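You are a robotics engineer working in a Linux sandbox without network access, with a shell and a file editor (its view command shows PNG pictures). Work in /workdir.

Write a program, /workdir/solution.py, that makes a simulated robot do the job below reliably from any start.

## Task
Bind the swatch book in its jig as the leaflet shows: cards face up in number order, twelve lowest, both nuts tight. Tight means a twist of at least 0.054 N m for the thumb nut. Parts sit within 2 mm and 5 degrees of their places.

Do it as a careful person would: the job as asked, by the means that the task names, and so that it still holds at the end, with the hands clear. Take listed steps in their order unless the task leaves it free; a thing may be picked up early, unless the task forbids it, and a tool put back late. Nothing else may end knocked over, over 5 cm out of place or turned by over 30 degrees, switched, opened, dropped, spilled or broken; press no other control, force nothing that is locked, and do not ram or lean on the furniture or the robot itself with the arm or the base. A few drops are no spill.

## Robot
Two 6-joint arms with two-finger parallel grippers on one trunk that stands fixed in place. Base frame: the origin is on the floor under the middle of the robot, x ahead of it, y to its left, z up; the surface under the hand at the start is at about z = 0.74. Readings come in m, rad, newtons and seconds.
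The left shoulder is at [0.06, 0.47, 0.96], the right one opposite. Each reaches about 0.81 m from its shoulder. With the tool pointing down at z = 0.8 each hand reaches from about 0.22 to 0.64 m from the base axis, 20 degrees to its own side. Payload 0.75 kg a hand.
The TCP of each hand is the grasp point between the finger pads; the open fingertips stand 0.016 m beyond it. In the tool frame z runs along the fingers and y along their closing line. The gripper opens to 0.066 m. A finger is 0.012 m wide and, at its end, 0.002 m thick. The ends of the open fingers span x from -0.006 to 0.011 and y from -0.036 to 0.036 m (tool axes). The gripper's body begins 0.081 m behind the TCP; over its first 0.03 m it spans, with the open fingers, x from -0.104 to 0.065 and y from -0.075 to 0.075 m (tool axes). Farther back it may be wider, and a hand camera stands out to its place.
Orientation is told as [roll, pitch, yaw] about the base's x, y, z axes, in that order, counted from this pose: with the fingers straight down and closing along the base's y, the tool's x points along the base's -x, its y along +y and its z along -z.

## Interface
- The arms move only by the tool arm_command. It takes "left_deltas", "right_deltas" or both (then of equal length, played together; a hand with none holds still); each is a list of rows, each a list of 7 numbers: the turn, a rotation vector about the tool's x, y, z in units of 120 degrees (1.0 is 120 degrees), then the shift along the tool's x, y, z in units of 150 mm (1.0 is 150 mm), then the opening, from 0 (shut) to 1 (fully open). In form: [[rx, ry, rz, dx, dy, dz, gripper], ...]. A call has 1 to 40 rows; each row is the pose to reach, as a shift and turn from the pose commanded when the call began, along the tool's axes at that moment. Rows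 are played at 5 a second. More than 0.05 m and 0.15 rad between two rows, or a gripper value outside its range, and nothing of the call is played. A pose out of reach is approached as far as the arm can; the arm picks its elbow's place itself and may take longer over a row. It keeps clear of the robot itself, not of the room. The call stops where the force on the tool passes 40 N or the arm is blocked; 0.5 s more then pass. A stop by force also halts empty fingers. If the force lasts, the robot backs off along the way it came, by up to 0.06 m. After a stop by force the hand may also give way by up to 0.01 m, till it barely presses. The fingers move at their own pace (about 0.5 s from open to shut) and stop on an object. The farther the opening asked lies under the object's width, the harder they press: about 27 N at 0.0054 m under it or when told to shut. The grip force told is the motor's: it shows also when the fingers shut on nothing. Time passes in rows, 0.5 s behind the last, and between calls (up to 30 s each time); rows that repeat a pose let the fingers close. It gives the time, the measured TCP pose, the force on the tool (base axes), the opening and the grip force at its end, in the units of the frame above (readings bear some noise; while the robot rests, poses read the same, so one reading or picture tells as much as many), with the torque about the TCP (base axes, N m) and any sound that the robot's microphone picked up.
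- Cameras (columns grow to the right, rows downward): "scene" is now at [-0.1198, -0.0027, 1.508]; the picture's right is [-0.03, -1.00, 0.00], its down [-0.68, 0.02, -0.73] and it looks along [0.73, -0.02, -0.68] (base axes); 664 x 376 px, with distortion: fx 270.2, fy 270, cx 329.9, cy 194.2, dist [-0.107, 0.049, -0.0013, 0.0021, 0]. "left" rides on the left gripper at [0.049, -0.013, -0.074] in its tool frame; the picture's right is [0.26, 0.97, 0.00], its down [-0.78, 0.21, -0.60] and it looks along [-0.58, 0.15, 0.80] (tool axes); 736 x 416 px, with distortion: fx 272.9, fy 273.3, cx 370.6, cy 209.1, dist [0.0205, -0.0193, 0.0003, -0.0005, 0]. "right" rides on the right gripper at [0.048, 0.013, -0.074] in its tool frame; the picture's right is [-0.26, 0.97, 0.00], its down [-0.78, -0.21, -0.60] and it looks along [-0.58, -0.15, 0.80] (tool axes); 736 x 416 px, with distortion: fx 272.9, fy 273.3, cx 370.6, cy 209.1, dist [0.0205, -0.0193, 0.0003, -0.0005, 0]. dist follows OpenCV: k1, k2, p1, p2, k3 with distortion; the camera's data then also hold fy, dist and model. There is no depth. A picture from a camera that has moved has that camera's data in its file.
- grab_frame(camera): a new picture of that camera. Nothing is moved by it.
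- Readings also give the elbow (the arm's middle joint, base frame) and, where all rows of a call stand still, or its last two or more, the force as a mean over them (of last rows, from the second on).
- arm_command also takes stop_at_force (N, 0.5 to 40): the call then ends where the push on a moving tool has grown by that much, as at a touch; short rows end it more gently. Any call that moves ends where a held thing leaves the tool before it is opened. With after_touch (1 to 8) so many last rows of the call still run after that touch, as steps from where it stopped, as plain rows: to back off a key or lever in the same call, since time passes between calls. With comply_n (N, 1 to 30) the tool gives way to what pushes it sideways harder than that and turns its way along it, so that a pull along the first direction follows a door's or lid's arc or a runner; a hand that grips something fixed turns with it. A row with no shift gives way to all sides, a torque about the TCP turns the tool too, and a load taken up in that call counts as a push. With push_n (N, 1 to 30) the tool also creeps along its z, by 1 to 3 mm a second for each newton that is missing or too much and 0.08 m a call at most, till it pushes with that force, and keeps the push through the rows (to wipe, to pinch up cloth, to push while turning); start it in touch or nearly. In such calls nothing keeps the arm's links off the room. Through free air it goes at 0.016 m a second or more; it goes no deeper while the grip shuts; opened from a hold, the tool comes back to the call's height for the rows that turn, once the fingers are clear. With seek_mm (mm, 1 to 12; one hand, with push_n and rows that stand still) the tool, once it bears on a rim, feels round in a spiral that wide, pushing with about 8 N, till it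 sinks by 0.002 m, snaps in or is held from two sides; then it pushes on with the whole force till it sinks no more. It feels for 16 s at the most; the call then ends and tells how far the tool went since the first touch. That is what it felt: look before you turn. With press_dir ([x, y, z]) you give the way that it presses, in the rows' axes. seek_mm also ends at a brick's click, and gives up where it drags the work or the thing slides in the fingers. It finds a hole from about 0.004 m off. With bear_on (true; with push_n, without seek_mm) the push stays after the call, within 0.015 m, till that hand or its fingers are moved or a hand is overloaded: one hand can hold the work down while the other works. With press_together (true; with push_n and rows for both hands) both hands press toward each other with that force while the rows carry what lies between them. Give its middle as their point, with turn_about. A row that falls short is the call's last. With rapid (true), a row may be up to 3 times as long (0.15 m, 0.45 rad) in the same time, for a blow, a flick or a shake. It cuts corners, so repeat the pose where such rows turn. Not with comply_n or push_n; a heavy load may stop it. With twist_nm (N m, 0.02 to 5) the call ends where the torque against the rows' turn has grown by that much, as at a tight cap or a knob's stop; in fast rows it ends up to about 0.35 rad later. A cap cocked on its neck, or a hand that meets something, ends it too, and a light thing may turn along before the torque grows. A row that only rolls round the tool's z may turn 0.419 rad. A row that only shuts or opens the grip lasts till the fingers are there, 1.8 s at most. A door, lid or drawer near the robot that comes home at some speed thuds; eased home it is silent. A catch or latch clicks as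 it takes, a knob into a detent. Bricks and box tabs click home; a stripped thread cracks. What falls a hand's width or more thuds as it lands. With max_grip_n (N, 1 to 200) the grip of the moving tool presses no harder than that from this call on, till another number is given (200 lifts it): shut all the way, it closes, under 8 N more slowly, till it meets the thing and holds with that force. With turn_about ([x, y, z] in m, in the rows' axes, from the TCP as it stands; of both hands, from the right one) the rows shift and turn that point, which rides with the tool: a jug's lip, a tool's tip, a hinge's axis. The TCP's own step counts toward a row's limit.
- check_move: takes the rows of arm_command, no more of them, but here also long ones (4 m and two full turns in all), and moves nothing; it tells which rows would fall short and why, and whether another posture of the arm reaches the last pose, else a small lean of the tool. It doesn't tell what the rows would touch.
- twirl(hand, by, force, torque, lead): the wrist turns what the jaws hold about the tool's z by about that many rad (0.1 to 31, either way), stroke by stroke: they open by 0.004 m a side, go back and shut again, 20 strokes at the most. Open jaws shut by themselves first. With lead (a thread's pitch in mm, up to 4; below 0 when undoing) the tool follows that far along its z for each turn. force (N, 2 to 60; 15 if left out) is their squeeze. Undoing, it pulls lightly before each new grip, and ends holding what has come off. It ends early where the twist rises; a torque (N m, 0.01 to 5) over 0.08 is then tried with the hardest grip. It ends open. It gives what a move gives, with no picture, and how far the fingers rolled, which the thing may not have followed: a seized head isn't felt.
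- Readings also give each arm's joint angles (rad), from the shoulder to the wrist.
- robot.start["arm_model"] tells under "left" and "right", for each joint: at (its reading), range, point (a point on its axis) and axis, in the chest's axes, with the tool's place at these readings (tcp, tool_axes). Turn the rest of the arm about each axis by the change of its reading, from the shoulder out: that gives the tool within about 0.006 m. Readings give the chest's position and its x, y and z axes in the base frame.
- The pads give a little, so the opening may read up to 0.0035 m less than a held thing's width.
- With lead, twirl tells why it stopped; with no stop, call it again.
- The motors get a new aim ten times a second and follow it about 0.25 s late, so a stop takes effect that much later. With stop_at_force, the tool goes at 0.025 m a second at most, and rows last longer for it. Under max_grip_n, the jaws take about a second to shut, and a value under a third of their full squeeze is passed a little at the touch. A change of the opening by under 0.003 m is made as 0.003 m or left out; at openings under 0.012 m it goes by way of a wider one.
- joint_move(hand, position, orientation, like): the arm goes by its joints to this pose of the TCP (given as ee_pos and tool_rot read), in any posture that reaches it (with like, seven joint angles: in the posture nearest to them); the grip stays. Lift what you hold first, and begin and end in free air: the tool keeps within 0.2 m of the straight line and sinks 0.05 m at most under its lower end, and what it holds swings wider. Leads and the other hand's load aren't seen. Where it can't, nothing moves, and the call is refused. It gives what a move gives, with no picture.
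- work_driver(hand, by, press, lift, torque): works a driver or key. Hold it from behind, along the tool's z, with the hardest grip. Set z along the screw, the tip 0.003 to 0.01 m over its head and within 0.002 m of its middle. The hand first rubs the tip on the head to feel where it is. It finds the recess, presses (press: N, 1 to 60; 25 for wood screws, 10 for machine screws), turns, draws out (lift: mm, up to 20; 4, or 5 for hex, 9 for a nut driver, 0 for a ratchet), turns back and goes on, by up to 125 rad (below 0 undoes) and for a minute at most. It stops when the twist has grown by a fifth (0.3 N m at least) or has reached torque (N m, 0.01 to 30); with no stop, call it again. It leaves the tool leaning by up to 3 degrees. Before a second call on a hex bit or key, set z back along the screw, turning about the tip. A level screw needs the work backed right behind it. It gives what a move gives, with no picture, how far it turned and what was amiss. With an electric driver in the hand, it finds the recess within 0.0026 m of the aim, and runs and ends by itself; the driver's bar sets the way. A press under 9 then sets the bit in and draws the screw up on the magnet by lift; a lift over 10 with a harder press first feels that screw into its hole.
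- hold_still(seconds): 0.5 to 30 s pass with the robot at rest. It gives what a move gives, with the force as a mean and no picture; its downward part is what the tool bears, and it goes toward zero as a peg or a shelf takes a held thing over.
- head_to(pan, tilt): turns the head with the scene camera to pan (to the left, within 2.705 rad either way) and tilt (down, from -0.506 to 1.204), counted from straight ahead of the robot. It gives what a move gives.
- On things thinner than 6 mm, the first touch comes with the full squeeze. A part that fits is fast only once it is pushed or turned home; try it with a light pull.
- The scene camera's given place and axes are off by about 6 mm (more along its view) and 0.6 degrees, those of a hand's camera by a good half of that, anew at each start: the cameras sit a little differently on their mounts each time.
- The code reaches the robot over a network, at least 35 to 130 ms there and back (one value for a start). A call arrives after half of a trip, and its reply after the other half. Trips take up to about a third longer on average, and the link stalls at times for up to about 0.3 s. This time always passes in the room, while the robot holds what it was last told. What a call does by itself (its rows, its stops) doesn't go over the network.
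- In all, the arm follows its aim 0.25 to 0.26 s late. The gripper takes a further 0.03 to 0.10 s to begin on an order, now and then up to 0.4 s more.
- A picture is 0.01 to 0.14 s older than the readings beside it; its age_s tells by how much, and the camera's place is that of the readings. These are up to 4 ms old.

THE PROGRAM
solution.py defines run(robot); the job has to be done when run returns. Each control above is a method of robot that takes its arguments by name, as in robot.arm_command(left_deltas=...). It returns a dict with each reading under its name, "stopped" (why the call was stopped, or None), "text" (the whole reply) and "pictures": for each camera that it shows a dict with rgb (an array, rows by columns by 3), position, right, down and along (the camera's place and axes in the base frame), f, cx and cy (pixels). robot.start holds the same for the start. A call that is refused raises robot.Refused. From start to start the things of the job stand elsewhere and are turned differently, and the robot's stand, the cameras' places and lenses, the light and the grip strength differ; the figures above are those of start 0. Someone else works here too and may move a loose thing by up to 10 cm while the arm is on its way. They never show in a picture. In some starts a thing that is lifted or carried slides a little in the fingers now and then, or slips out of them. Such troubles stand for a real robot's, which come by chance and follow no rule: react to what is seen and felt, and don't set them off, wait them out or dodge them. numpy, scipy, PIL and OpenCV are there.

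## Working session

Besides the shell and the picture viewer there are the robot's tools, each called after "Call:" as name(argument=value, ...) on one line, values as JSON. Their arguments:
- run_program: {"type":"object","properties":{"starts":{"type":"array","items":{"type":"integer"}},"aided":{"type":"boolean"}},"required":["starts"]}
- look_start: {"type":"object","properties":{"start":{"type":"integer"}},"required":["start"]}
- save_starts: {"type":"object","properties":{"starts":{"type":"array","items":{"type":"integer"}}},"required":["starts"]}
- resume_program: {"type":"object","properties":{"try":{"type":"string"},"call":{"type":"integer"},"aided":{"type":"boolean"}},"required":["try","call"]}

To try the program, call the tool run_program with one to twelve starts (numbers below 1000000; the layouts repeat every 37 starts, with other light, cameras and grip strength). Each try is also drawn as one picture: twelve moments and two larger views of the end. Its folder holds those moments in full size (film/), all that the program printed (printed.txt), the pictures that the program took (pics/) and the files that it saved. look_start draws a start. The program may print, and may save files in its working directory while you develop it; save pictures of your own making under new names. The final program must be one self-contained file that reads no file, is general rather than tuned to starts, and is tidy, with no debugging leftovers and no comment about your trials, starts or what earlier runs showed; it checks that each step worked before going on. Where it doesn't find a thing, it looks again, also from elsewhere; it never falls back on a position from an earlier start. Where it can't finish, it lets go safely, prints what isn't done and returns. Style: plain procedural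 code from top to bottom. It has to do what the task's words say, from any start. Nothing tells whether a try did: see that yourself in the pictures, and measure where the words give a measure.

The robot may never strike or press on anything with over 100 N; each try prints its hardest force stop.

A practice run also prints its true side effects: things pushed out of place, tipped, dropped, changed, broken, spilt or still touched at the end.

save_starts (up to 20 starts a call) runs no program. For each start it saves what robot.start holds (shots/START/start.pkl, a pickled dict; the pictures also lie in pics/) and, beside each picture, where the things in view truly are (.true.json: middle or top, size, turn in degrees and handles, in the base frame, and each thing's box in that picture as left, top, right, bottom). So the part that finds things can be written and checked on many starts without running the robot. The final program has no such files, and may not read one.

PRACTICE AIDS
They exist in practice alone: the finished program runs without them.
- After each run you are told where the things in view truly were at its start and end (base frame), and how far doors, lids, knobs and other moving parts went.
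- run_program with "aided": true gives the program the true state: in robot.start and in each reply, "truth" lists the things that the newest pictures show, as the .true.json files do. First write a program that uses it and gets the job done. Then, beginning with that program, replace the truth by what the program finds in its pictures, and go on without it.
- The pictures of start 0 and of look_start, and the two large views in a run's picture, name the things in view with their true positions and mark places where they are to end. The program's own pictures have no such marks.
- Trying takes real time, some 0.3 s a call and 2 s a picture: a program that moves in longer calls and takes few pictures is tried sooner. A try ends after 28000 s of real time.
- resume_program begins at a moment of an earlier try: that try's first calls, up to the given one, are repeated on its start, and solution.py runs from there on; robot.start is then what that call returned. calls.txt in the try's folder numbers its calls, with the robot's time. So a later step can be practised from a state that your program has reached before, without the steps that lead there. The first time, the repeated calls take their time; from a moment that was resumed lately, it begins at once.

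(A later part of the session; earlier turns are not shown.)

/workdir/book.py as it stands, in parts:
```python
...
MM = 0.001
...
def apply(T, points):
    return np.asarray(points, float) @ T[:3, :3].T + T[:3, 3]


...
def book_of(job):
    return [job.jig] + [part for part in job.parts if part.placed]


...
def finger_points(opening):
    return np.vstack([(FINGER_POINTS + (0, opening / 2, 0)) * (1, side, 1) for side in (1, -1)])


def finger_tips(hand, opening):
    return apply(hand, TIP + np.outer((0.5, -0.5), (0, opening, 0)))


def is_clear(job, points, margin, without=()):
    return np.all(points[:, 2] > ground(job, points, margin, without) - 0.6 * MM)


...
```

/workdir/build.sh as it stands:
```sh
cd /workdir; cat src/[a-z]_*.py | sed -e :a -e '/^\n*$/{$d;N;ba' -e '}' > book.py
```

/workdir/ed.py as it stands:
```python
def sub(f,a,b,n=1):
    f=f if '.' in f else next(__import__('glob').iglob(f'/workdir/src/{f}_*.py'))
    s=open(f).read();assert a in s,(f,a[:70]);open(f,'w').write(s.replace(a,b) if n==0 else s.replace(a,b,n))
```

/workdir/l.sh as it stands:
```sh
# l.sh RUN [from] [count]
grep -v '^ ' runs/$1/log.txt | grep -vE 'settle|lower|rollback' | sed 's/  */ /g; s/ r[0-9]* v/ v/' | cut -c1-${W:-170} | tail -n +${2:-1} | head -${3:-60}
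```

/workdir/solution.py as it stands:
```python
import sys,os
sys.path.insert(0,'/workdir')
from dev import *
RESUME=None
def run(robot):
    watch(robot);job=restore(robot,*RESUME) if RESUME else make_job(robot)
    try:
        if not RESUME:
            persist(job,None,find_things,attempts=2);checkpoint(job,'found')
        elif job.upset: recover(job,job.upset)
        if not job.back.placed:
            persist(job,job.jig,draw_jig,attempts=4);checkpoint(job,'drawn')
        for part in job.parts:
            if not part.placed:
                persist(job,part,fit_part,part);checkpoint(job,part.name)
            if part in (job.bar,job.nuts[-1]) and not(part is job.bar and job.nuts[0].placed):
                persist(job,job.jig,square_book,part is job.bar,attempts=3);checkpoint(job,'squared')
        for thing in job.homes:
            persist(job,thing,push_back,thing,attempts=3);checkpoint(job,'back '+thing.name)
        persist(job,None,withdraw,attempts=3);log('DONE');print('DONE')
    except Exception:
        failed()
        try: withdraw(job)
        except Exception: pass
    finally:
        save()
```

```bash
cd /workdir && cat > e8.py <<'E'
from ed import sub
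sub('g','''    stack, tips = book_of(job)[1:] * thing.placed, finger_tips(hand, opening)
''','''    stack, tips = book_of(job)[1:] * thing.placed, finger_tips(hand, opening)
    spread, shut = (apply(hand, finger_points(gap)) for gap in (opening, width))
''')
sub('g','''            if is_clear(job, apply(hand, finger_points(opening)), margin, stack + [thing] * (margin > 2 * MM)) \\
                    and is_clear(job, apply(hand, finger_points(width)), margin, stack + [thing]):
''','''            if is_clear(job, np.vstack([spread, shut]), margin, stack + [thing]) \\
                    and is_clear(job, spread, min(margin, 2.9 * MM), stack):
''')
E
python e8.py && sh build.sh && cat dry.py | head -70; cat main_log.py
```

```text
# kinematic dry run of the planner on true layouts
import sys,json,pickle,time
import book
from book import *
from dev import NAMES
import importlib;importlib.reload(book)
from book import *
def true_job(s,rng):
    job=make_job(Record(start=pickle.load(open(f'shots/{s}/start.pkl','rb'))));tr={}
    for c in('left','right','scene'): tr.update({t['name'].split()[0]:t for t in json.load(open(f'shots/{s}/pics/000_{c}.true.json'))['things']})
    P=lambda t,z:level_pose(*t['centre'][:2],z,np.radians(t['yaw']+180))
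    ref=None
    for c in job.cards+[job.front]:
        t=tr.get(NAMES[c.number-1] if c.number else 'front')
        c.T=P(t,ON_RAILS) if t else None
    if any(c.T is None for c in job.cards+[job.front]) or 'back' not in tr or 'spine' not in tr: return None
    job.jig.T=P(tr['binding'],TABLE+JIG_BASE);jy=job.jig.T[1,3]
    for b,side in zip(job.boards,(1,-1)): b.T=board_pose([c.T for c in job.cards if side*(c.T[1,3]-jy)>0])
    job.boards[1].T=board_pose([c.T for c in job.cards+[job.front] if c.T[1,3]<jy]) if 0 else job.boards[1].T
    job.leaflet.T=level_pose(job.jig.T[0,3]+.19,jy,TABLE,np.pi/2)
    t=tr['back'];job.back.T=P(t,t['foot_top_z'][0]+.003+.065*np.sin(np.radians(t['tilt'])))
    t=tr['spine'];job.bar.T=P(t,t['centre'][2]+.002)
    for n in job.nuts:
        while 1:
            T=level_pose(*job.boards[1].T[:2,3]+rng.uniform(-.22,.22,2),0,0);g=ground(job,apply(T,footprint(NUT)),.002)
            if np.ptp(g)<1e-3 and g.max()<ON_RAILS+.001 and T[0,3]>.27 and T[1,3]>-.6: break
        n.T=shifted(T,z=g.max()+.01)
    return job
EV=[]
from builtins import print
def ev(t,g,k=''): EV.append(f"{k}{t.name.replace('card ','').split()[0][:3]}{g.arm.side[0].upper()}"+(f'({g.total:.0f})' if g.total>3 else ''))
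def pick(job,t,g):
    if t.shape is not CARD or g.total>3: ev(t,g)
    g.arm.held,g.arm.in_hand,g.arm.grasp=t,inv(g.hand),g;t.T=None
def set_down(job,arm,spot): arm.held.T,arm.held=spot,None;EV[-1]='~'+EV[-1]
def insert(job,arm,k): arm.held.T=seats(job,arm.held)[k];arm.held=None
def start_nut(job,arm):
    h=upright_hand(arm,seats(job,arm.held)[0][:3,3],-140*DEG)
    if strain(arm,h,.025)>3: EV.append(f'NUTSTRAIN{strain(arm,h,.025):.0f}')
    arm.held.T=shifted(seats(job,arm.held)[0],z=-.007);arm.held=None
def take_hold(job,t,g): ev(t,g,'>');g.arm.T=t.T@g.hand
def shove(arm,way): EV[-1]+=f'{way[0]*1e3:.0f}';return np.array(way)
def reach_for(job,t,g): ev(t,g,'>>')
for n in'pick set_down insert start_nut take_hold shove reach_for'.split(): setattr(book,n,globals()[n])
for n in'tighten square_book locate locate_book locate_board let_go move recover'.split(): setattr(book,n,lambda *a,**k:None)
book.print=lambda *a:None
if __name__=='__main__':
  for s in map(int,sys.argv[1:]) if sys.argv[1:] else range(37):
    job=true_job(s,np.random.default_rng(s));EV.clear();t0=time.time()
    if not job: print(s,'incomplete truth');continue
    try:
        persist(job,job.jig,book.draw_jig,attempts=2)
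        for p in job.parts: persist(job,p,book.fit_part,p,attempts=4)
        for t in job.homes: book.push_back(job,t)
    except Trouble as e: EV.append('FAIL '+str(e))
    print(s,f'{time.time()-t0:.0f}s',' '.join(EV),flush=True)
import sys,os
sys.path.insert(0,'/workdir')
from dev import *
RESUME=None
def trial(job,part):
    fetch(job,part);free_hands(job)
def run(robot):
    watch(robot);job=restore(robot,*RESUME) if RESUME else make_job(robot);bad=[];CAP[:]=800,1300
    def go(thing,*a,**k):
        try: persist(job,thing,*a,**k);checkpoint(job,thing.name)
        except Trouble as t: bad.append(str(t));log('FAILED',t);free_hands(job)
    try:
        if not RESUME:
            persist(job,None,find_things,attempts=2);checkpoint(job,'found')
            for t in [job.back,job.bar]+job.nuts: log('FOUND',t.name,desc(t.T),tru(t))
        elif job.upset: recover(job,job.upset)
        if not job.back.placed:
            persist(job,job.jig,draw_jig,attempts=4);checkpoint(job,'drawn')
            persist(job,job.back,fit_part,job.back,attempts=6);checkpoint(job,'back cover')
        for part in job.cards+[job.front]:
            g=plan_grasp(job,part,grasps(job,part),seats(job,part))
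            if not g or g.total>5 or any(rests_on(o,part) for o in job.parts if not o.placed):
                go(part,trial,part,attempts=5)
        go(job.bar,trial,job.bar,attempts=4)
        for nut in job.nuts: go(nut,put_aside,nut,attempts=4)
        for thing in job.homes: go(thing,push_back,thing,attempts=3)
        persist(job,None,withdraw,attempts=3);log('DONE');print('DONE',bad)
    except Exception:
        failed()
        try: withdraw(job)
        except Exception: pass
    finally:
        save()
```

```bash
cd /workdir && nproc && (seq 0 36 | xargs -P 4 -n 10 python dry.py | sort -n | cut -c1-170)
```

```text
2
0 14s ~spiR >jigR-75 bacR(4) ~firR 4L(3) froR spiR firR ~secR secR >>jigR79
1 26s >jigL-80 ~bacR bacR(5) ~spiR 2R(3) froR(4) ~spiR(6) spiL firL ~secR secL >>jigL84
2 44s >jigL-45 ~bacR bacR(3) ~secR ~spiR froR(5) spiR(7) ~firR ~firL firL ~secR ~secL secL >>jigL49
3 18s ~spiR >jigR-55 bacR ~firR froR spiR firR ~secR(8) secL >>jigR59
4 14s ~bacR bacR(4) froR spiR(6) ~firR firL ~secR secL(4)
5 31s >jigL-45 ~bacR bacR(3) froR(3) spiR(7) ~firR ~firL firL ~secR ~secL secL >>jigL49
6 8s >jigL-80 bacR(5) ~secR ~firR 2R(3) froR(4) spiL(6) ~firR firL ~secR secL >>jigL84
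7 23s >jigR-105 ~bacR bacR froR spiR firR ~secR(7) secL >>jigR109
8 8s ~spiR ~firR >jigR-100 bacR froR spiR firR secR >>jigR104
9 6s ~firR bacR(5) ~secR froR spiR(5) ~firR firL ~secR secL(4)
10 53s >jigL(4)-95 ~bacR(4) bacR(3) 4L(3) ~spiR ~firR >rigR-78 froR spiR(7) ~firR ~firL firL ~secR ~secL secL >>jigL99 >rigR78
11 21s >jigL-80 ~bacR(3) bacR(5) 2R(3) froR(3) ~spiR(6) spiL ~firR firL secL >>jigL84
12 32s ~firR >jigR-125 ~bacR(10) bacR ~spiL >lefL-48 4L(3) >rigR-58 froR spiL(4) firR secR >>jigR129 >lefL48 >rigR58
13 17s >jigR-105 ~bacR bacR froR spiR firR ~secL secL >>jigR109
14 10s >jigR-125 bacR(7) >lefL-38 ~secR 4L(4) froR(4) spiR ~firR firR secR >>jigR129 >lefL38
15 10s >jigR-55 bacR froR spiR firR ~secR(4) secL >>jigR59
16 35s >jigL(4)-95 ~bacR(4) bacR(3) ~firR 4L(3) ~spiR(6) ~secR >rigR-58 froR spiR(10) ~firR ~firL firL ~secR ~secL secL >>jigL99 >rigR58
17 14s bacR >lefL18 ~firR >lefL18 ~secR froR ~spiR(4) spiL ~firR firL ~secR secL >lefL-36
18 14s >jigL-45 bacR(3) ~spiR ~firR froR spiR(7) ~firR ~firL firL ~secR ~secL secL >>jigL49
19 7s bacR ~spiR >lefL28 froR spiR firR secR >lefL-28
20 17s >jigL-30 ~bacR bacR(5) 2R(3) froR(3) spiL ~firR firL ~secR secL >>jigL34
21 40s >jigL(4)-95 ~bacR(11) bacR(3) >lefL-38 ~spiR ~firR >rigR-68 froR spiR(7) ~firR(9) firL ~secR(9) secL >>jigL99 >lefL38 >rigR68
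22 20s >jigR-25 ~bacR bacR ~spiR ~firR froR spiR firR secR >>jigR29
23 22s ~spiR >jigR-105 bacR 4L(4) froR spiR firR ~secR(4) secL >>jigR109
24 9s bacR(4) ~firR froR spiR(6) ~firR firL ~secR secL(4)
25 26s >jigL(4)-95 bacR(7) >lefL-58 ~spiR >rigR-78 froR spiR(7) ~firR(7) firL ~secR(7) secL >>jigL99 >lefL58 >rigR78
26 19s >jigL-45 bacR(3) ~spiR ~secR froR spiR(7) ~firL firL ~secR ~secL secL >>jigL49
27 5s >jigL-30 bacR(7) 2R(3) froR(3) spiL ~firR firL ~secR(5) secL >>jigL34
28 6s bacR(4) froR spiL ~firR(4) firL ~secR secL(4)
29 24s >jigR-155 bacR(5) >lefL-58 froR(6) spiR(5) firR ~secR(4) secL >>jigR159 >lefL58
30 10s bacR(4) froR spiL ~firR firL ~secR secL(4)
31 20s >jigR-155 bacR(7) 4L(4) froR(5) spiR ~firR firR ~secR(4) secL >>jigR159
32 25s >jigR-155 bacR(7) 11L(4) ~spiR ~secR >lefL-78 >rigR-68 froR spiR firR ~secR secL >>jigR159 >lefL78 >rigR68
33 12s >jigR-25 bacR ~spiR ~secR ~firR froR spiR firR secR >>jigR29
34 23s >jigL-80 bacR(5) ~spiR 2R(3) froR(3) ~spiR(6) spiL ~firR firL ~secR(4) secL >>jigL84Traceback (most recent call last):
  File "/workdir/dry.py", line 53, in <module>
    for p in job.parts: persist(job,p,book.fit_part,p,attempts=4)
                        ~~~~~~~^^^^^^^^^^^^^^^^^^^^^^^^^^^^^^^^^^
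  File "/workdir/book.py", line 1523, in persist
    return step(job, *arguments)
  File "/workdir/book.py", line 2007, in fit_part
    grasp = fetch(job, part)
  File "/workdir/book.py", line 1999, in fetch
    put_aside(job, part, goals, leans)
    ~~~~~~~~~^^^^^^^^^^^^^^^^^^^^^^^^^
  File "/workdir/book.py", line 1486, in put_aside
    rake(job, thing)
    ~~~~^^^^^^^^^^^^
  File "/workdir/book.py", line 1452, in rake
    reach_for(job, thing, Record(arm=arm, hand=inv(thing.T) @ hand, opening=0.0, rise=6 * MM))
    ~~~~~~~~~^^^^^^^^^^^^^^^^^^^^^^^^^^^^^^^^^^^^^^^^^^^^^^^^^^^^^^^^^^^^^^^^^^^^^^^^^^^^^^^^^
  File "/workdir/dry.py", line 43, in reach_for
    def reach_for(job,t,g): ev(t,g,'>>')
                            ~~^^^^^^^^^^
  File "/workdir/dry.py", line 31, in ev
    def ev(t,g,k=''): EV.append(f"{k}{t.name.replace('card ','').split()[0][:3]}{g.arm.side[0].upper()}"+(f'({g.total:.0f})' if g.total>3 else ''))
                                                                                                                                ^^^^^^^
AttributeError: 'Record' object has no attribute 'total'
```

```bash
cd /workdir && sed -i "s/(f'({g.total:.0f})' if g.total>3 else '')/(f'({g.total:.0f})' if getattr(g,'total',0)>3 else '')/" dry.py && cp main_log.py solution.py
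```

```text
(no output)
```

Call:
run_program(starts=[110,109,95,84,82,91,77,98], aided=true)

```text
start 110: the program ran to its end; ended at 775 s after 432 calls; force stops 0; side effects: none; picture: runs/034_start110/film.png
truly, at the start (base frame, m): binding jig middle [0.485, 0.06, 0.757], turned -90.0 degrees; back cover middle [0.67, -0.249, 0.774], turned 14.0 degrees; lemon yellow swatch card middle [0.528, 0.288, 0.755], turned -91.0 degrees; ochre swatch card middle [0.429, -0.14, 0.755], turned -90.0 degrees; orange swatch card middle [0.366, 0.44, 0.755], turned -91.0 degrees; scarlet swatch card middle [0.61, 0.287, 0.755], turned -91.0 degrees; rose swatch card middle [0.511, -0.29, 0.755], turned -90.0 degrees; violet swatch card middle [0.448, 0.439, 0.755], turned -91.0 degrees; ultramarine swatch card middle [0.429, -0.29, 0.755], turned -90.0 degrees; turquoise swatch card middle [0.53, 0.438, 0.755], turned -91.0 degrees; sap green swatch card middle [0.364, 0.29, 0.755], turned -91.0 degrees; burnt sienna swatch card middle [0.511, -0.14, 0.755], turned -90.0 degrees; slate grey swatch card middle [0.612, 0.437, 0.755], turned -91.0 degrees; lamp black swatch card middle [0.446, 0.289, 0.755], turned -91.0 degrees; front cover middle [0.593, -0.14, 0.755], turned -90.0 degrees; spine bar middle [0.618, -0.057, 0.745], turned 84.0 degrees
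truly, at the end (base frame, m): binding jig middle [0.491, 0.059, 0.757], turned -91.0 degrees; back cover middle [0.491, 0.058, 0.795], turned -91.0 degrees; lemon yellow swatch card middle [0.528, 0.288, 0.755], turned -91.0 degrees; ochre swatch card middle [0.429, -0.139, 0.755], turned -90.0 degrees; orange swatch card middle [0.366, 0.44, 0.755], turned -91.0 degrees; scarlet swatch card middle [0.61, 0.287, 0.755], turned -91.0 degrees; rose swatch card middle [0.51, -0.289, 0.755], turned -90.0 degrees; violet swatch card middle [0.448, 0.439, 0.755], turned -91.0 degrees; ultramarine swatch card middle [0.428, -0.289, 0.755], turned -90.0 degrees; turquoise swatch card middle [0.53, 0.438, 0.755], turned -91.0 degrees; sap green swatch card middle [0.364, 0.29, 0.755], turned -91.0 degrees; burnt sienna swatch card middle [0.511, -0.139, 0.755], turned -90.0 degrees; slate grey swatch card middle [0.612, 0.437, 0.755], turned -91.0 degrees; lamp black swatch card middle [0.446, 0.289, 0.755], turned -91.0 degrees; front cover middle [0.343, -0.271, 0.747], turned -90.0 degrees; spine bar middle [0.578, -0.015, 0.742], turned 89.0 degrees
the back cover does not lie in its place; trying again
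the spine bar is not where it was; trying again
DONE ['the spine bar has been drawn nearer']

start 109: the program ran to its end; ended at 929 s after 476 calls; force stops 0; side effects: none; picture: runs/034_start109/film.png
truly, at the start (base frame, m): binding jig middle [0.535, -0.04, 0.757], turned -90.0 degrees; back cover middle [0.73, -0.372, 0.767], turned -85.0 degrees; lemon yellow swatch card middle [0.553, 0.171, 0.755], turned -97.0 degrees; ochre swatch card middle [0.479, -0.24, 0.755], turned -90.0 degrees; orange swatch card middle [0.41, 0.341, 0.755], turned -97.0 degrees; scarlet swatch card middle [0.635, 0.161, 0.755], turned -97.0 degrees; rose swatch card middle [0.561, -0.39, 0.755], turned -90.0 degrees; violet swatch card middle [0.492, 0.331, 0.755], turned -97.0 degrees; ultramarine swatch card middle [0.479, -0.39, 0.755], turned -90.0 degrees; turquoise swatch card middle [0.573, 0.32, 0.755], turned -97.0 degrees; sap green swatch card middle [0.391, 0.193, 0.755], turned -97.0 degrees; burnt sienna swatch card middle [0.561, -0.24, 0.755], turned -90.0 degrees; slate grey swatch card middle [0.654, 0.31, 0.755], turned -97.0 degrees; lamp black swatch card middle [0.472, 0.182, 0.755], turned -97.0 degrees; front cover middle [0.643, -0.24, 0.755], turned -90.0 degrees; spine bar middle [0.366, -0.466, 0.748], turned 163.0 degrees
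truly, at the end (base frame, m): binding jig middle [0.543, -0.039, 0.757], turned -90.0 degrees; back cover middle [0.543, -0.038, 0.795], turned -90.0 degrees; lemon yellow swatch card middle [0.553, 0.171, 0.755], turned -97.0 degrees; ochre swatch card middle [0.485, -0.239, 0.755], turned -90.0 degrees; orange swatch card middle [0.41, 0.341, 0.755], turned -97.0 degrees; scarlet swatch card middle [0.635, 0.161, 0.755], turned -97.0 degrees; rose swatch card middle [0.566, -0.389, 0.755], turned -90.0 degrees; violet swatch card middle [0.492, 0.331, 0.755], turned -97.0 degrees; ultramarine swatch card middle [0.484, -0.389, 0.755], turned -90.0 degrees; turquoise swatch card middle [0.573, 0.32, 0.755], turned -97.0 degrees; sap green swatch card middle [0.391, 0.193, 0.755], turned -97.0 degrees; burnt sienna swatch card middle [0.567, -0.239, 0.755], turned -90.0 degrees; slate grey swatch card middle [0.654, 0.31, 0.755], turned -97.0 degrees; lamp black swatch card middle [0.472, 0.182, 0.755], turned -97.0 degrees; front cover middle [0.646, -0.242, 0.755], turned -90.0 degrees; spine bar middle [0.396, -0.326, 0.748], turned 89.0 degrees
there is no way to take the card 11; trying again
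there is no way to take the card 11; trying again
there is no way to take the card 11; trying again
there is no way to take the card 11; trying again
there is no way to take the card 4; trying again
there is no way to take the card 4; trying again
there is no way to take the card 4; trying again
there is no way to take the card 4; trying again
DONE ['there is no way to take the card 11', 'there is no way to take the card 4']

start 95: the program ran to its end; ended at 922 s after 492 calls; force stops 0; side effects: none; picture: runs/034_start95/film.png
truly, at the start (base frame, m): binding jig middle [0.535, 0.01, 0.757], turned -90.0 degrees; back cover middle [0.738, -0.303, 0.775], turned -141.0 degrees; lemon yellow swatch card middle [0.547, 0.235, 0.755], turned -97.0 degrees; ochre swatch card middle [0.499, -0.207, 0.755], turned -92.0 degrees; orange swatch card middle [0.404, 0.405, 0.755], turned -97.0 degrees; scarlet swatch card middle [0.628, 0.224, 0.755], turned -97.0 degrees; rose swatch card middle [0.576, -0.359, 0.755], turned -92.0 degrees; violet swatch card middle [0.485, 0.394, 0.755], turned -97.0 degrees; ultramarine swatch card middle [0.494, -0.357, 0.755], turned -92.0 degrees; turquoise swatch card middle [0.566, 0.384, 0.755], turned -97.0 degrees; sap green swatch card middle [0.384, 0.256, 0.755], turned -97.0 degrees; burnt sienna swatch card middle [0.58, -0.209, 0.755], turned -92.0 degrees; slate grey swatch card middle [0.648, 0.373, 0.755], turned -97.0 degrees; lamp black swatch card middle [0.466, 0.246, 0.755], turned -97.0 degrees; front cover middle [0.662, -0.211, 0.755], turned -92.0 degrees; spine bar middle [0.465, -0.164, 0.757], turned -137.0 degrees
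truly, at the end (base frame, m): binding jig middle [0.539, 0.008, 0.757], turned -90.0 degrees; back cover middle [0.539, 0.008, 0.795], turned -90.0 degrees; lemon yellow swatch card middle [0.547, 0.235, 0.755], turned -97.0 degrees; ochre swatch card middle [0.498, -0.207, 0.755], turned -92.0 degrees; orange swatch card middle [0.404, 0.405, 0.755], turned -97.0 degrees; scarlet swatch card middle [0.628, 0.224, 0.755], turned -97.0 degrees; rose swatch card middle [0.58, -0.358, 0.755], turned -91.0 degrees; violet swatch card middle [0.485, 0.394, 0.755], turned -97.0 degrees; ultramarine swatch card middle [0.498, -0.355, 0.755], turned -91.0 degrees; turquoise swatch card middle [0.566, 0.384, 0.755], turned -97.0 degrees; sap green swatch card middle [0.384, 0.256, 0.755], turned -97.0 degrees; burnt sienna swatch card middle [0.583, -0.208, 0.755], turned -91.0 degrees; slate grey swatch card middle [0.648, 0.373, 0.755], turned -97.0 degrees; lamp black swatch card middle [0.466, 0.246, 0.755], turned -97.0 degrees; front cover middle [0.665, -0.208, 0.755], turned -91.0 degrees; spine bar middle [0.412, -0.32, 0.748], turned 92.0 degrees
the back cover does not lie in its place; trying again
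there is no way to take the card 11; trying again
there is no way to take the card 11; trying again
there is no way to take the card 11; trying again
there is no way to take the card 11; trying again
there is no way to take the card 4; trying again
there is no way to take the card 4; trying again
there is no way to take the card 4; trying again
there is no way to take the card 4; trying again
DONE ['there is no way to take the card 11', 'there is no way to take the card 4']

start 84: the program ran to its end; ended at 581 s after 338 calls; force stops 0; side effects: none; picture: runs/034_start84/film.png
truly, at the start (base frame, m): binding jig middle [0.535, 0.01, 0.757], turned -90.0 degrees; back cover middle [0.738, -0.318, 0.767], turned 70.0 degrees; lemon yellow swatch card middle [0.55, 0.203, 0.755], turned -88.0 degrees; ochre swatch card middle [0.488, -0.175, 0.755], turned -91.0 degrees; orange swatch card middle [0.381, 0.348, 0.755], turned -88.0 degrees; scarlet swatch card middle [0.632, 0.205, 0.755], turned -88.0 degrees; rose swatch card middle [0.568, -0.326, 0.755], turned -91.0 degrees; violet swatch card middle [0.463, 0.35, 0.755], turned -88.0 degrees; ultramarine swatch card middle [0.486, -0.325, 0.755], turned -91.0 degrees; turquoise swatch card middle [0.545, 0.353, 0.755], turned -88.0 degrees; sap green swatch card middle [0.386, 0.198, 0.755], turned -88.0 degrees; burnt sienna swatch card middle [0.57, -0.176, 0.755], turned -91.0 degrees; slate grey swatch card middle [0.627, 0.355, 0.755], turned -88.0 degrees; lamp black swatch card middle [0.468, 0.201, 0.755], turned -88.0 degrees; front cover middle [0.652, -0.176, 0.755], turned -91.0 degrees; spine bar middle [0.36, -0.247, 0.747], turned -39.0 degrees
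truly, at the end (base frame, m): binding jig middle [0.539, 0.013, 0.757], turned -90.0 degrees; back cover middle [0.539, 0.012, 0.795], turned -90.0 degrees; lemon yellow swatch card middle [0.55, 0.203, 0.755], turned -88.0 degrees; ochre swatch card middle [0.488, -0.17, 0.755], turned -91.0 degrees; orange swatch card middle [0.381, 0.348, 0.755], turned -88.0 degrees; scarlet swatch card middle [0.632, 0.205, 0.755], turned -88.0 degrees; rose swatch card middle [0.567, -0.322, 0.755], turned -91.0 degrees; violet swatch card middle [0.463, 0.35, 0.755], turned -88.0 degrees; ultramarine swatch card middle [0.486, -0.32, 0.755], turned -91.0 degrees; turquoise swatch card middle [0.545, 0.353, 0.755], turned -88.0 degrees; sap green swatch card middle [0.386, 0.198, 0.755], turned -88.0 degrees; burnt sienna swatch card middle [0.57, -0.172, 0.755], turned -91.0 degrees; slate grey swatch card middle [0.627, 0.355, 0.755], turned -88.0 degrees; lamp black swatch card middle [0.468, 0.201, 0.755], turned -88.0 degrees; front cover middle [0.651, -0.173, 0.755], turned -92.0 degrees; spine bar middle [0.399, -0.286, 0.748], turned -88.0 degrees
the second nut is not where it was; trying again
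DONE []

start 82: the program ran to its end; ended at 579 s after 344 calls; force stops 0; side effects: none; picture: runs/034_start82/film.png
truly, at the start (base frame, m): binding jig middle [0.435, -0.14, 0.757], turned -90.0 degrees; back cover middle [0.508, -0.574, 0.779], turned 77.0 degrees; lemon yellow swatch card middle [0.474, 0.08, 0.755], turned -85.0 degrees; ochre swatch card middle [0.379, -0.353, 0.755], turned -94.0 degrees; orange swatch card middle [0.297, 0.215, 0.755], turned -85.0 degrees; scarlet swatch card middle [0.555, 0.087, 0.755], turned -85.0 degrees; rose swatch card middle [0.449, -0.509, 0.755], turned -94.0 degrees; violet swatch card middle [0.379, 0.222, 0.755], turned -85.0 degrees; ultramarine swatch card middle [0.367, -0.503, 0.755], turned -94.0 degrees; turquoise swatch card middle [0.46, 0.229, 0.755], turned -85.0 degrees; sap green swatch card middle [0.31, 0.065, 0.755], turned -85.0 degrees; burnt sienna swatch card middle [0.46, -0.36, 0.755], turned -94.0 degrees; slate grey swatch card middle [0.542, 0.236, 0.755], turned -85.0 degrees; lamp black swatch card middle [0.392, 0.073, 0.755], turned -85.0 degrees; front cover middle [0.542, -0.366, 0.755], turned -94.0 degrees; spine bar middle [0.317, -0.074, 0.742], turned 158.0 degrees
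truly, at the end (base frame, m): binding jig middle [0.443, -0.139, 0.757], turned -89.0 degrees; back cover middle [0.443, -0.139, 0.795], turned -89.0 degrees; lemon yellow swatch card middle [0.474, 0.08, 0.755], turned -85.0 degrees; ochre swatch card middle [0.379, -0.353, 0.755], turned -95.0 degrees; orange swatch card middle [0.297, 0.215, 0.755], turned -85.0 degrees; scarlet swatch card middle [0.555, 0.087, 0.755], turned -85.0 degrees; rose swatch card middle [0.449, -0.509, 0.755], turned -94.0 degrees; violet swatch card middle [0.379, 0.222, 0.755], turned -85.0 degrees; ultramarine swatch card middle [0.367, -0.502, 0.755], turned -95.0 degrees; turquoise swatch card middle [0.46, 0.229, 0.755], turned -85.0 degrees; sap green swatch card middle [0.31, 0.065, 0.755], turned -85.0 degrees; burnt sienna swatch card middle [0.46, -0.359, 0.755], turned -95.0 degrees; slate grey swatch card middle [0.542, 0.236, 0.755], turned -85.0 degrees; lamp black swatch card middle [0.392, 0.073, 0.755], turned -85.0 degrees; front cover middle [0.542, -0.366, 0.755], turned -95.0 degrees; spine bar middle [0.311, -0.291, 0.748], turned 90.0 degrees
DONE []

start 91: the program ran to its end; ended at 610 s after 323 calls; force stops 0; side effects: none; picture: runs/034_start91/film.png
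truly, at the start (base frame, m): binding jig middle [0.385, 0.01, 0.757], turned -90.0 degrees; back cover middle [0.536, -0.329, 0.776], turned -80.0 degrees; lemon yellow swatch card middle [0.406, 0.227, 0.755], turned -85.0 degrees; ochre swatch card middle [0.33, -0.189, 0.755], turned -92.0 degrees; orange swatch card middle [0.23, 0.362, 0.755], turned -85.0 degrees; scarlet swatch card middle [0.488, 0.234, 0.755], turned -85.0 degrees; rose swatch card middle [0.408, -0.341, 0.755], turned -92.0 degrees; violet swatch card middle [0.312, 0.369, 0.755], turned -85.0 degrees; ultramarine swatch card middle [0.326, -0.339, 0.755], turned -92.0 degrees; turquoise swatch card middle [0.393, 0.376, 0.755], turned -85.0 degrees; sap green swatch card middle [0.243, 0.212, 0.755], turned -85.0 degrees; burnt sienna swatch card middle [0.412, -0.191, 0.755], turned -92.0 degrees; slate grey swatch card middle [0.475, 0.383, 0.755], turned -85.0 degrees; lamp black swatch card middle [0.325, 0.22, 0.755], turned -85.0 degrees; front cover middle [0.494, -0.194, 0.755], turned -92.0 degrees; spine bar middle [0.492, -0.059, 0.742], turned 98.0 degrees
truly, at the end (base frame, m): binding jig middle [0.383, 0.011, 0.757], turned -89.0 degrees; back cover middle [0.382, 0.011, 0.795], turned -89.0 degrees; lemon yellow swatch card middle [0.406, 0.227, 0.755], turned -85.0 degrees; ochre swatch card middle [0.33, -0.189, 0.755], turned -92.0 degrees; orange swatch card middle [0.23, 0.362, 0.755], turned -85.0 degrees; scarlet swatch card middle [0.488, 0.234, 0.755], turned -85.0 degrees; rose swatch card middle [0.408, -0.341, 0.755], turned -92.0 degrees; violet swatch card middle [0.312, 0.369, 0.755], turned -85.0 degrees; ultramarine swatch card middle [0.326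, -0.339, 0.755], turned -92.0 degrees; turquoise swatch card middle [0.393, 0.376, 0.755], turned -85.0 degrees; sap green swatch card middle [0.248, 0.204, 0.755], turned -84.0 degrees; burnt sienna swatch card middle [0.412, -0.191, 0.755], turned -92.0 degrees; slate grey swatch card middle [0.475, 0.383, 0.755], turned -85.0 degrees; lamp black swatch card middle [0.325, 0.22, 0.755], turned -85.0 degrees; front cover middle [0.494, -0.194, 0.755], turned -92.0 degrees; spine bar middle [0.491, -0.06, 0.742], turned 99.0 degrees
the back cover does not lie in its place; trying again
stopped in row 4 (right hand): the held thing left the tool; trying again
there is no way to take the card 3; trying again
there is no way to take the card 3; trying again
there is no way to take the card 3; trying again
there is no way to take the card 3; trying again
DONE ['there is no way to take the card 3']

start 77: the program ran to its end; ended at 450 s after 257 calls; force stops 0; side effects: none; picture: runs/034_start77/film.png
truly, at the start (base frame, m): binding jig middle [0.435, -0.04, 0.757], turned -90.0 degrees; back cover middle [0.33, -0.311, 0.777], turned 90.0 degrees; lemon yellow swatch card middle [0.476, 0.173, 0.755], turned -87.0 degrees; ochre swatch card middle [0.389, -0.227, 0.755], turned -91.0 degrees; orange swatch card middle [0.305, 0.315, 0.755], turned -87.0 degrees; scarlet swatch card middle [0.558, 0.177, 0.755], turned -87.0 degrees; rose swatch card middle [0.468, -0.379, 0.755], turned -91.0 degrees; violet swatch card middle [0.387, 0.319, 0.755], turned -87.0 degrees; ultramarine swatch card middle [0.387, -0.378, 0.755], turned -91.0 degrees; turquoise swatch card middle [0.469, 0.323, 0.755], turned -87.0 degrees; sap green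 swatch card middle [0.312, 0.165, 0.755], turned -87.0 degrees; burnt sienna swatch card middle [0.471, -0.229, 0.755], turned -91.0 degrees; slate grey swatch card middle [0.55, 0.327, 0.755], turned -87.0 degrees; lamp black swatch card middle [0.394, 0.169, 0.755], turned -87.0 degrees; front cover middle [0.553, -0.231, 0.755], turned -91.0 degrees; spine bar middle [0.292, -0.077, 0.742], turned 89.0 degrees
truly, at the end (base frame, m): binding jig middle [0.441, -0.034, 0.757], turned -88.0 degrees; back cover middle [0.44, -0.034, 0.795], turned -88.0 degrees; lemon yellow swatch card middle [0.476, 0.173, 0.755], turned -87.0 degrees; ochre swatch card middle [0.389, -0.221, 0.755], turned -92.0 degrees; orange swatch card middle [0.305, 0.315, 0.755], turned -87.0 degrees; scarlet swatch card middle [0.558, 0.177, 0.755], turned -87.0 degrees; rose swatch card middle [0.465, -0.373, 0.755], turned -92.0 degrees; violet swatch card middle [0.387, 0.319, 0.755], turned -87.0 degrees; ultramarine swatch card middle [0.384, -0.371, 0.755], turned -92.0 degrees; turquoise swatch card middle [0.469, 0.323, 0.755], turned -87.0 degrees; sap green swatch card middle [0.312, 0.165, 0.755], turned -87.0 degrees; burnt sienna swatch card middle [0.47, -0.223, 0.755], turned -92.0 degrees; slate grey swatch card middle [0.55, 0.327, 0.755], turned -87.0 degrees; lamp black swatch card middle [0.394, 0.169, 0.755], turned -87.0 degrees; front cover middle [0.552, -0.226, 0.755], turned -92.0 degrees; spine bar middle [0.313, -0.168, 0.748], turned 88.0 degrees
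DONE []

start 98: the program ran to its end; ended at 602 s after 331 calls; force stops 0; side effects: none; picture: runs/034_start98/film.png
truly, at the start (base frame, m): binding jig middle [0.435, 0.01, 0.757], turned -90.0 degrees; back cover middle [0.575, -0.342, 0.777], turned 38.0 degrees; lemon yellow swatch card middle [0.456, 0.198, 0.755], turned -91.0 degrees; ochre swatch card middle [0.383, -0.183, 0.755], turned -92.0 degrees; orange swatch card middle [0.294, 0.351, 0.755], turned -91.0 degrees; scarlet swatch card middle [0.538, 0.197, 0.755], turned -91.0 degrees; rose swatch card middle [0.458, -0.336, 0.755], turned -92.0 degrees; violet swatch card middle [0.376, 0.35, 0.755], turned -91.0 degrees; ultramarine swatch card middle [0.376, -0.333, 0.755], turned -92.0 degrees; turquoise swatch card middle [0.458, 0.348, 0.755], turned -91.0 degrees; sap green swatch card middle [0.292, 0.201, 0.755], turned -91.0 degrees; burnt sienna swatch card middle [0.465, -0.186, 0.755], turned -92.0 degrees; slate grey swatch card middle [0.54, 0.347, 0.755], turned -91.0 degrees; lamp black swatch card middle [0.374, 0.2, 0.755], turned -91.0 degrees; front cover middle [0.547, -0.19, 0.755], turned -92.0 degrees; spine bar middle [0.572, -0.094, 0.745], turned 167.0 degrees
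truly, at the end (base frame, m): binding jig middle [0.434, 0.011, 0.757], turned -90.0 degrees; back cover middle [0.434, 0.011, 0.795], turned -90.0 degrees; lemon yellow swatch card middle [0.456, 0.198, 0.755], turned -91.0 degrees; ochre swatch card middle [0.376, -0.186, 0.755], turned -92.0 degrees; orange swatch card middle [0.294, 0.351, 0.755], turned -91.0 degrees; scarlet swatch card middle [0.538, 0.197, 0.755], turned -91.0 degrees; rose swatch card middle [0.453, -0.339, 0.755], turned -92.0 degrees; violet swatch card middle [0.376, 0.35, 0.755], turned -91.0 degrees; ultramarine swatch card middle [0.371, -0.336, 0.755], turned -92.0 degrees; turquoise swatch card middle [0.458, 0.348, 0.755], turned -91.0 degrees; sap green swatch card middle [0.292, 0.201, 0.755], turned -91.0 degrees; burnt sienna swatch card middle [0.457, -0.191, 0.755], turned -88.0 degrees; slate grey swatch card middle [0.54, 0.347, 0.755], turned -91.0 degrees; lamp black swatch card middle [0.374, 0.2, 0.755], turned -91.0 degrees; front cover middle [0.54, -0.202, 0.755], turned -87.0 degrees; spine bar middle [0.516, -0.095, 0.746], turned 158.0 degrees
the back cover does not lie in its place; trying again
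the right arm falls short; trying again
the spine bar is not where it was; trying again
DONE ['the spine bar is not where it was']
```

```bash
cd /workdir; for s in 109 91; do echo == $s; grep -E "TAKE|TROUBLE|FAILED|BOARD|shove" runs/034_start$s/log.txt | sed 's/  */ /g; s/ r[0-9]* v/ v/' | cut -c1-120 | head -40; done
```

```text
== 109
[137 276s v64] TAKE jig right cost2.7 lean30 at [-20. 0. 3.85] w48 o66
[148 300s v64] shove [-155. 0.] [-155.35 0.46]
[155 316s v66] TAKE back cover right cost4.6 lean30 at [54. 12. 21.96] w5 o23
[174 347s v70] TAKE back cover right cost1.3 lean10 at [56.08 0. 17. ] w41 o63
[202 382s v75] TROUBLE there is no way to take the card 11; trying again
[211 408s v78] BOARD left board [-0.65 -0.03] -0.0
[215 415s v80] TROUBLE there is no way to take the card 11; trying again
[223 440s v83] BOARD left board [-0.35 -0.07] 0.0
[227 447s v85] TROUBLE there is no way to take the card 11; trying again
[235 472s v88] BOARD left board [-0.25 -0.35] -0.0
[239 479s v90] TROUBLE there is no way to take the card 11; trying again
[247 504s v93] BOARD left board [ 0.38 -0. ] 0.0
[251 511s v95] FAILED there is no way to take the card 11
[251 511s v95] TROUBLE there is no way to take the card 4; trying again
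[259 544s v98] BOARD left board [0.1 0.34] 0.1
[263 550s v100] TROUBLE there is no way to take the card 4; trying again
[271 576s v103] BOARD left board [-0.24 0.16] -0.1
[275 583s v105] TROUBLE there is no way to take the card 4; trying again
[283 609s v108] BOARD left board [-0.06 0.09] -0.1
[287 616s v110] TROUBLE there is no way to take the card 4; trying again
[295 642s v113] BOARD left board [0.13 0.02] 0.1
[299 649s v115] FAILED there is no way to take the card 4
[299 649s v115] TAKE spine bar right cost1.3 lean15 at [ 0. 0. -2.78] w18 o32
[321 693s v119] TAKE first nut right cost1.1 lean5 at [-1. 0. -7.] w14 o28
[338 718s v123] TAKE second nut right cost0.1 lean5 at [-0.94 -0.34 -7. ] w14 o28
[362 748s v128] BOARD right board [0.71 0.49] 0.4
[362 748s v128] TAKE right board right cost1.2 lean10 at [ -30. -123. 2.82] w8 o26
[375 766s v128] shove [-58. 0.] [-57.63 -0.57]
[379 772s v129] BOARD right board [-0.78 1.02] -0.1
[379 772s v129] TAKE front cover right cost1.5 lean15 at [25. 0. -4.78] w56 o66
[393 795s v131] TAKE spine bar right cost1.4 lean10 at [ 0. 0. -3.18] w18 o32
[411 822s v133] TAKE first nut right cost0.1 lean0 at [-0.17 -0.98 -7.5 ] w14 o28
[427 845s v137] TAKE second nut right cost0.1 lean0 at [-0.77 -0.64 -7.5 ] w14 o28
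[448 875s v143] TAKE jig right cost0.7 lean15 at [ 0. 72. -8.78] w60 o60
[455 894s v143] shove [158.66 0. ] [166.85 -3.91]
[462 906s v146] BOARD right board [-0.28 -0.21] 0.0
[462 906s v146] TAKE right board right cost1.2 lean10 at [ -30. -123. 2.82] w8 o26
[471 921s v146] shove [58.69 -0.24] [60.71 -2.11]
== 91
[115 225s v55] TAKE back cover right cost6.6 lean35 at [60.88 0. 28.87] w41 o63
[142 264s v60] TROUBLE the back cover does not lie in its place; trying again
[150 284s v63] BOARD right board [-1.35 -0.71] 0.0
[155 296s v65] TAKE back cover left cost0.1 lean0 at [54. 0. 16.] w41 o63
[178 324s v70] TAKE card 9 right cost5.2 lean35 at [-25. 0. -3.3] w56 o66
[192 355s v72] TROUBLE stopped in row 4 (right hand): the held thing left the tool; trying again
[202 375s v75] BOARD left board [-0.76 0.17] 0.0
[206 382s v77] TAKE card 9 left cost1.5 lean0 at [-5. 0. -6.] w56 o66
[220 404s v79] TROUBLE there is no way to take the card 3; trying again
[228 425s v82] BOARD left board [-0.28 -0.4 ] 0.0
[232 431s v84] TROUBLE there is no way to take the card 3; trying again
[238 452s v87] BOARD left board [0.59 0.02] -0.0
[242 458s v89] TROUBLE there is no way to take the card 3; trying again
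[248 478s v92] BOARD left board [-0.37 -0.09] -0.0
[252 485s v94] TROUBLE there is no way to take the card 3; trying again
[258 505s v97] BOARD left board [-0.02 0.51] -0.0
[262 511s v99] FAILED there is no way to take the card 3
[262 511s v99] TAKE spine bar right cost4.8 lean30 at [ 0. 0. -0.15] w18 o32
[284 553s v101] TAKE first nut right cost0.2 lean10 at [-0.98 0. -6.51] w14 o28
[303 580s v105] TAKE second nut right cost0.1 lean5 at [-0.17 -0.98 -7. ] w14 o28
```

```bash
cd /workdir && for s in 110 95 91 98; do echo == $s; n=$(grep -n "TROUBLE the back cover does not" runs/034_start$s/log.txt | head -1 | cut -d: -f1); sed -n "$((n-10)),$((n+6))p" runs/034_start$s/log.txt | grep -v CHECKP | sed 's/  */ /g; s/ r[0-9]* v/ v/' | cut -c1-170; done
```

```text
== 110
[205 385s v83] sight back cover True s0.86/0.86/0.86 [ 338.13 -276.39 8.09] y89.1 t0.7 d [-0.65 0.26 -1.21] true [ 341. -272. 33.] y90.0 t0 
[211 393s v83] lower 1 [0.06 0.75 0.17]
[214 396s v84] inhand s0.92/0.92/0.35 d [ 0.35 -0.52 -0.05] [0.29 0.62 0.32] open 39.8 F16.2
[216 399s v85] inhand s0.91/0.91/0.35 d [-0.04 0.07 -0.08] [-0.16 0.39 -0.06] open 39.8 F17.2
[216 399s v85] sight jig True s1.00/1.00/0.44 [409.25 53.31 17.76] y89.8 t0.2 d [-0.2 -0.41 0.67] true [407. 58. 17.] y90.0 t0 
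[222 407s v85] settle 3 calls [0.49 0.54 0.89]
[224 410s v85] lower 2 [ 0.71 -0.34 -1.41]
[225 410s v86] inhand s0.89/0.89/0.35 d [-0.15 -0.47 -0.37] [-0.1 -0.17 0.28] open 39.8 F15.9
[227 412s v86] lower 2 [ 0.14 -0.14 -0.08]
[230 414s v87] sight back cover True s0.94/0.94/0.80 [409.23 52.85 31.46] y90.1 t1.5 d [ 0.01 -0.49 0.7 ] true [408. 58. 57.] y91.0 t2 
[230 414s v87] TROUBLE the back cover does not lie in its place; trying again
[237 430s v89] close jig 1.00 s1.00/1.00/0.77 [409.33 53.24 17.62] y89.5 t0.2 true [407. 58. 17.] y90.0 t0
[240 436s v90] BOARD right board [-0.51 0.01] 0.0
[245 447s v92] close back cover 0.93 s0.93/0.93/0.95 [409.79 52.55 32.56] y89.9 t1.9 true [408. 58. 57.] y91.0 t2
[245 447s v92] TAKE back cover left cost0.1 lean0 at [54. 0. 16.] w41 o63
[247 452s v93] sight back cover True s0.89/0.95/1.00 [409.92 51.86 32.83] y89.9 t1.7 d [ 0.13 -0.7 0.26] true [408. 58. 57.] y91.0 t2 
== 95
[175 330s v64] sight back cover True s0.91/0.91/1.00 [ 407.7 -364.15 8.97] y89.8 t0.2 d [-0.63 -1.04 0.12] true [ 408. -365. 33.] y90.0 t0 
[181 338s v64] lower 1 [0.78 0.84 0.53]
[184 340s v65] inhand s0.86/0.86/0.37 d [ 0.09 -0.43 0.01] [ 0.05 -0.23 0.1 ] open 39.6 F21.0
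[186 344s v66] inhand s0.87/0.87/0.37 d [-0.18 -0.17 0.33] [-0.09 0.22 0.06] open 39.6 F20.4
[186 344s v66] sight jig True s0.89/0.89/0.38 [435.31 4.77 18.62] y89.9 t0.1 d [-0.39 -3.31 0.16] true [436. 8. 17.] y90.0 t0 
[192 352s v66] settle 3 calls [ 0.47 -0.73 -0.37]
[194 354s v66] lower 2 [-0.04 -1.41 -2.49]
[195 354s v67] inhand s0.88/0.88/0.38 d [-0.87 -0.73 -0.19] [ 0.36 -1.94 0.5 ] open 39.6 F21.0
[196 355s v67] lower 1 [ 0.23 -0.97 -0.42]
[199 358s v68] sight back cover True s0.88/0.94/0.94 [435.74 2.81 33.04] y90.0 t3.2 d [ 0.4 -1.95 1.43] true [436. 3. 58.] y90.0 t3 
[199 358s v68] TROUBLE the back cover does not lie in its place; trying again
[206 373s v70] close jig 0.94 s0.97/0.97/0.88 [435.71 8.33 18.27] y89.8 t0.1 true [436. 8. 17.] y90.0 t0
[209 379s v71] BOARD right board [0.26 0.67] -0.1
[214 390s v73] close back cover 0.88 s0.88/0.94/0.96 [436.36 2.7 33.34] y90.0 t3.0 true [436. 3. 58.] y90.0 t3
[214 390s v73] TAKE back cover left cost0.1 lean0 at [54. 0. 16.] w41 o63
[216 395s v74] sight back cover True s0.84/0.89/1.00 [436.18 2.41 33.19] y90.1 t2.8 d [-0.17 -0.29 -0.15] true [436. 3. 58.] y90.0 t3 
== 91
[117 233s v56] sight back cover True s0.86/0.89/0.97 [ 531.46 -331.18 11.07] y99.6 t20.5 d [-0.04 -0.2 -0.87] true [ 536. -329. 36.] y100.0 t20 
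[123 241s v56] lower 1 [-0.77 0.37 -0.77]
[126 244s v57] inhand s0.86/0.86/0.43 d [0.01 0.2 0.08] [-0.34 -0.24 -0.06] open 39.7 F17.6
[128 247s v58] inhand s0.90/0.90/0.43 d [-0.18 -0.32 0.37] [ 0.39 -0.09 0.29] open 39.7 F17.8
[128 247s v58] sight jig True s1.00/1.00/0.36 [388.43 9.48 17.86] y90.0 t0.2 d [-0.42 -0.58 0.65] true [385. 10. 17.] y90.0 t0 
[134 256s v58] settle 3 calls [ 0.61 -0.22 0.9 ]
[136 260s v58] lower 2 [ 0.23 0.55 -0.15]
[137 260s v59] inhand s0.87/0.81/0.45 d [-1.51 -1.11 -0.73] [ 0.03 -0.62 0.8 ] open 39.7 F17.5
[139 261s v59] lower 2 [-0.11 0.43 0.43]
[142 264s v60] sight back cover True s0.84/0.86/0.97 [387.76 7.86 32.26] y89.5 t2.7 d [-0.64 -1.63 1.41] true [384. 9. 57.] y89.0 t2 
[142 264s v60] TROUBLE the back cover does not lie in its place; trying again
[147 278s v62] close jig 1.00 s1.00/1.00/0.83 [388.67 9.92 17.51] y89.8 t0.2 true [385. 10. 17.] y90.0 t0
[150 284s v63] BOARD right board [-1.35 -0.71] 0.0
[155 296s v65] close back cover 0.87 s0.87/0.93/0.96 [387.9 8.42 32.64] y89.3 t2.4 true [384. 9. 57.] y89.0 t2
[155 296s v65] TAKE back cover left cost0.1 lean0 at [54. 0. 16.] w41 o63
[157 302s v66] sight back cover True s0.92/0.92/1.00 [388.05 8.28 32.32] y89.4 t1.9 d [ 0.15 -0.13 -0.32] true [384. 9. 57.] y89.0 t2 
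== 98
[155 298s v73] sight back cover True s0.87/0.92/1.00 [ 567.3 -343.08 12.86] y-141.7 t6.0 d [ 0.07 -0.02 0.72] true [ 575. -342. 37.] y-142.0 t6 
[160 305s v73] lower 1 [-0.6 1.36 -0.91]
[163 308s v74] inhand s0.86/0.80/0.48 d [-0.34 -1.29 0.14] [-0.62 0. 1.08] open 39.8 F16.1
[165 315s v75] inhand s0.93/0.93/0.48 d [-0.11 -0.04 0.2 ] [0.01 0.15 0.02] open 39.8 F15.7
[165 315s v75] sight jig True s1.00/1.00/0.41 [425.7 10.94 18.08] y90.0 t0.2 d [-1.03 0.41 0.51] true [435. 10. 17.] y90.0 t0 
[170 321s v75] settle 2 calls [ 0.04 -0.03 1.52]
[171 324s v75] lower 1 [-0.38 -0.13 0.68]
[172 324s v76] inhand s0.89/0.89/0.48 d [ 0.38 0.16 -0.58] [-0.05 -0.48 -0.06] open 39.8 F16.1
[174 326s v76] lower 2 [-0.44 -0.07 1.48]
[177 328s v77] sight back cover True s0.93/0.93/0.87 [425.55 11.31 31.85] y90.2 t2.0 d [-0.11 0.36 0.77] true [435. 10. 56.] y90.0 t1 
[177 328s v77] TROUBLE the back cover does not lie in its place; trying again
[184 344s v79] close jig 1.00 s1.00/1.00/0.83 [426.36 10.58 18.11] y90.2 t0.1 true [435. 10. 17.] y90.0 t0
[186 348s v80] BOARD left board [-0.44 0.26] -0.0
[190 355s v82] close back cover 0.97 s0.97/0.97/0.97 [426.3 10.07 32.39] y90.1 t1.5 true [435. 10. 56.] y90.0 t1
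[190 355s v82] TAKE back cover left cost0.1 lean0 at [54. 0. 16.] w41 o63
[192 360s v83] sight back cover True s0.91/0.91/1.00 [426.33 9.88 32.27] y90.1 t1.5 d [ 0.03 -0.19 -0.13] true [435. 10. 56.] y90.0 t1 
```

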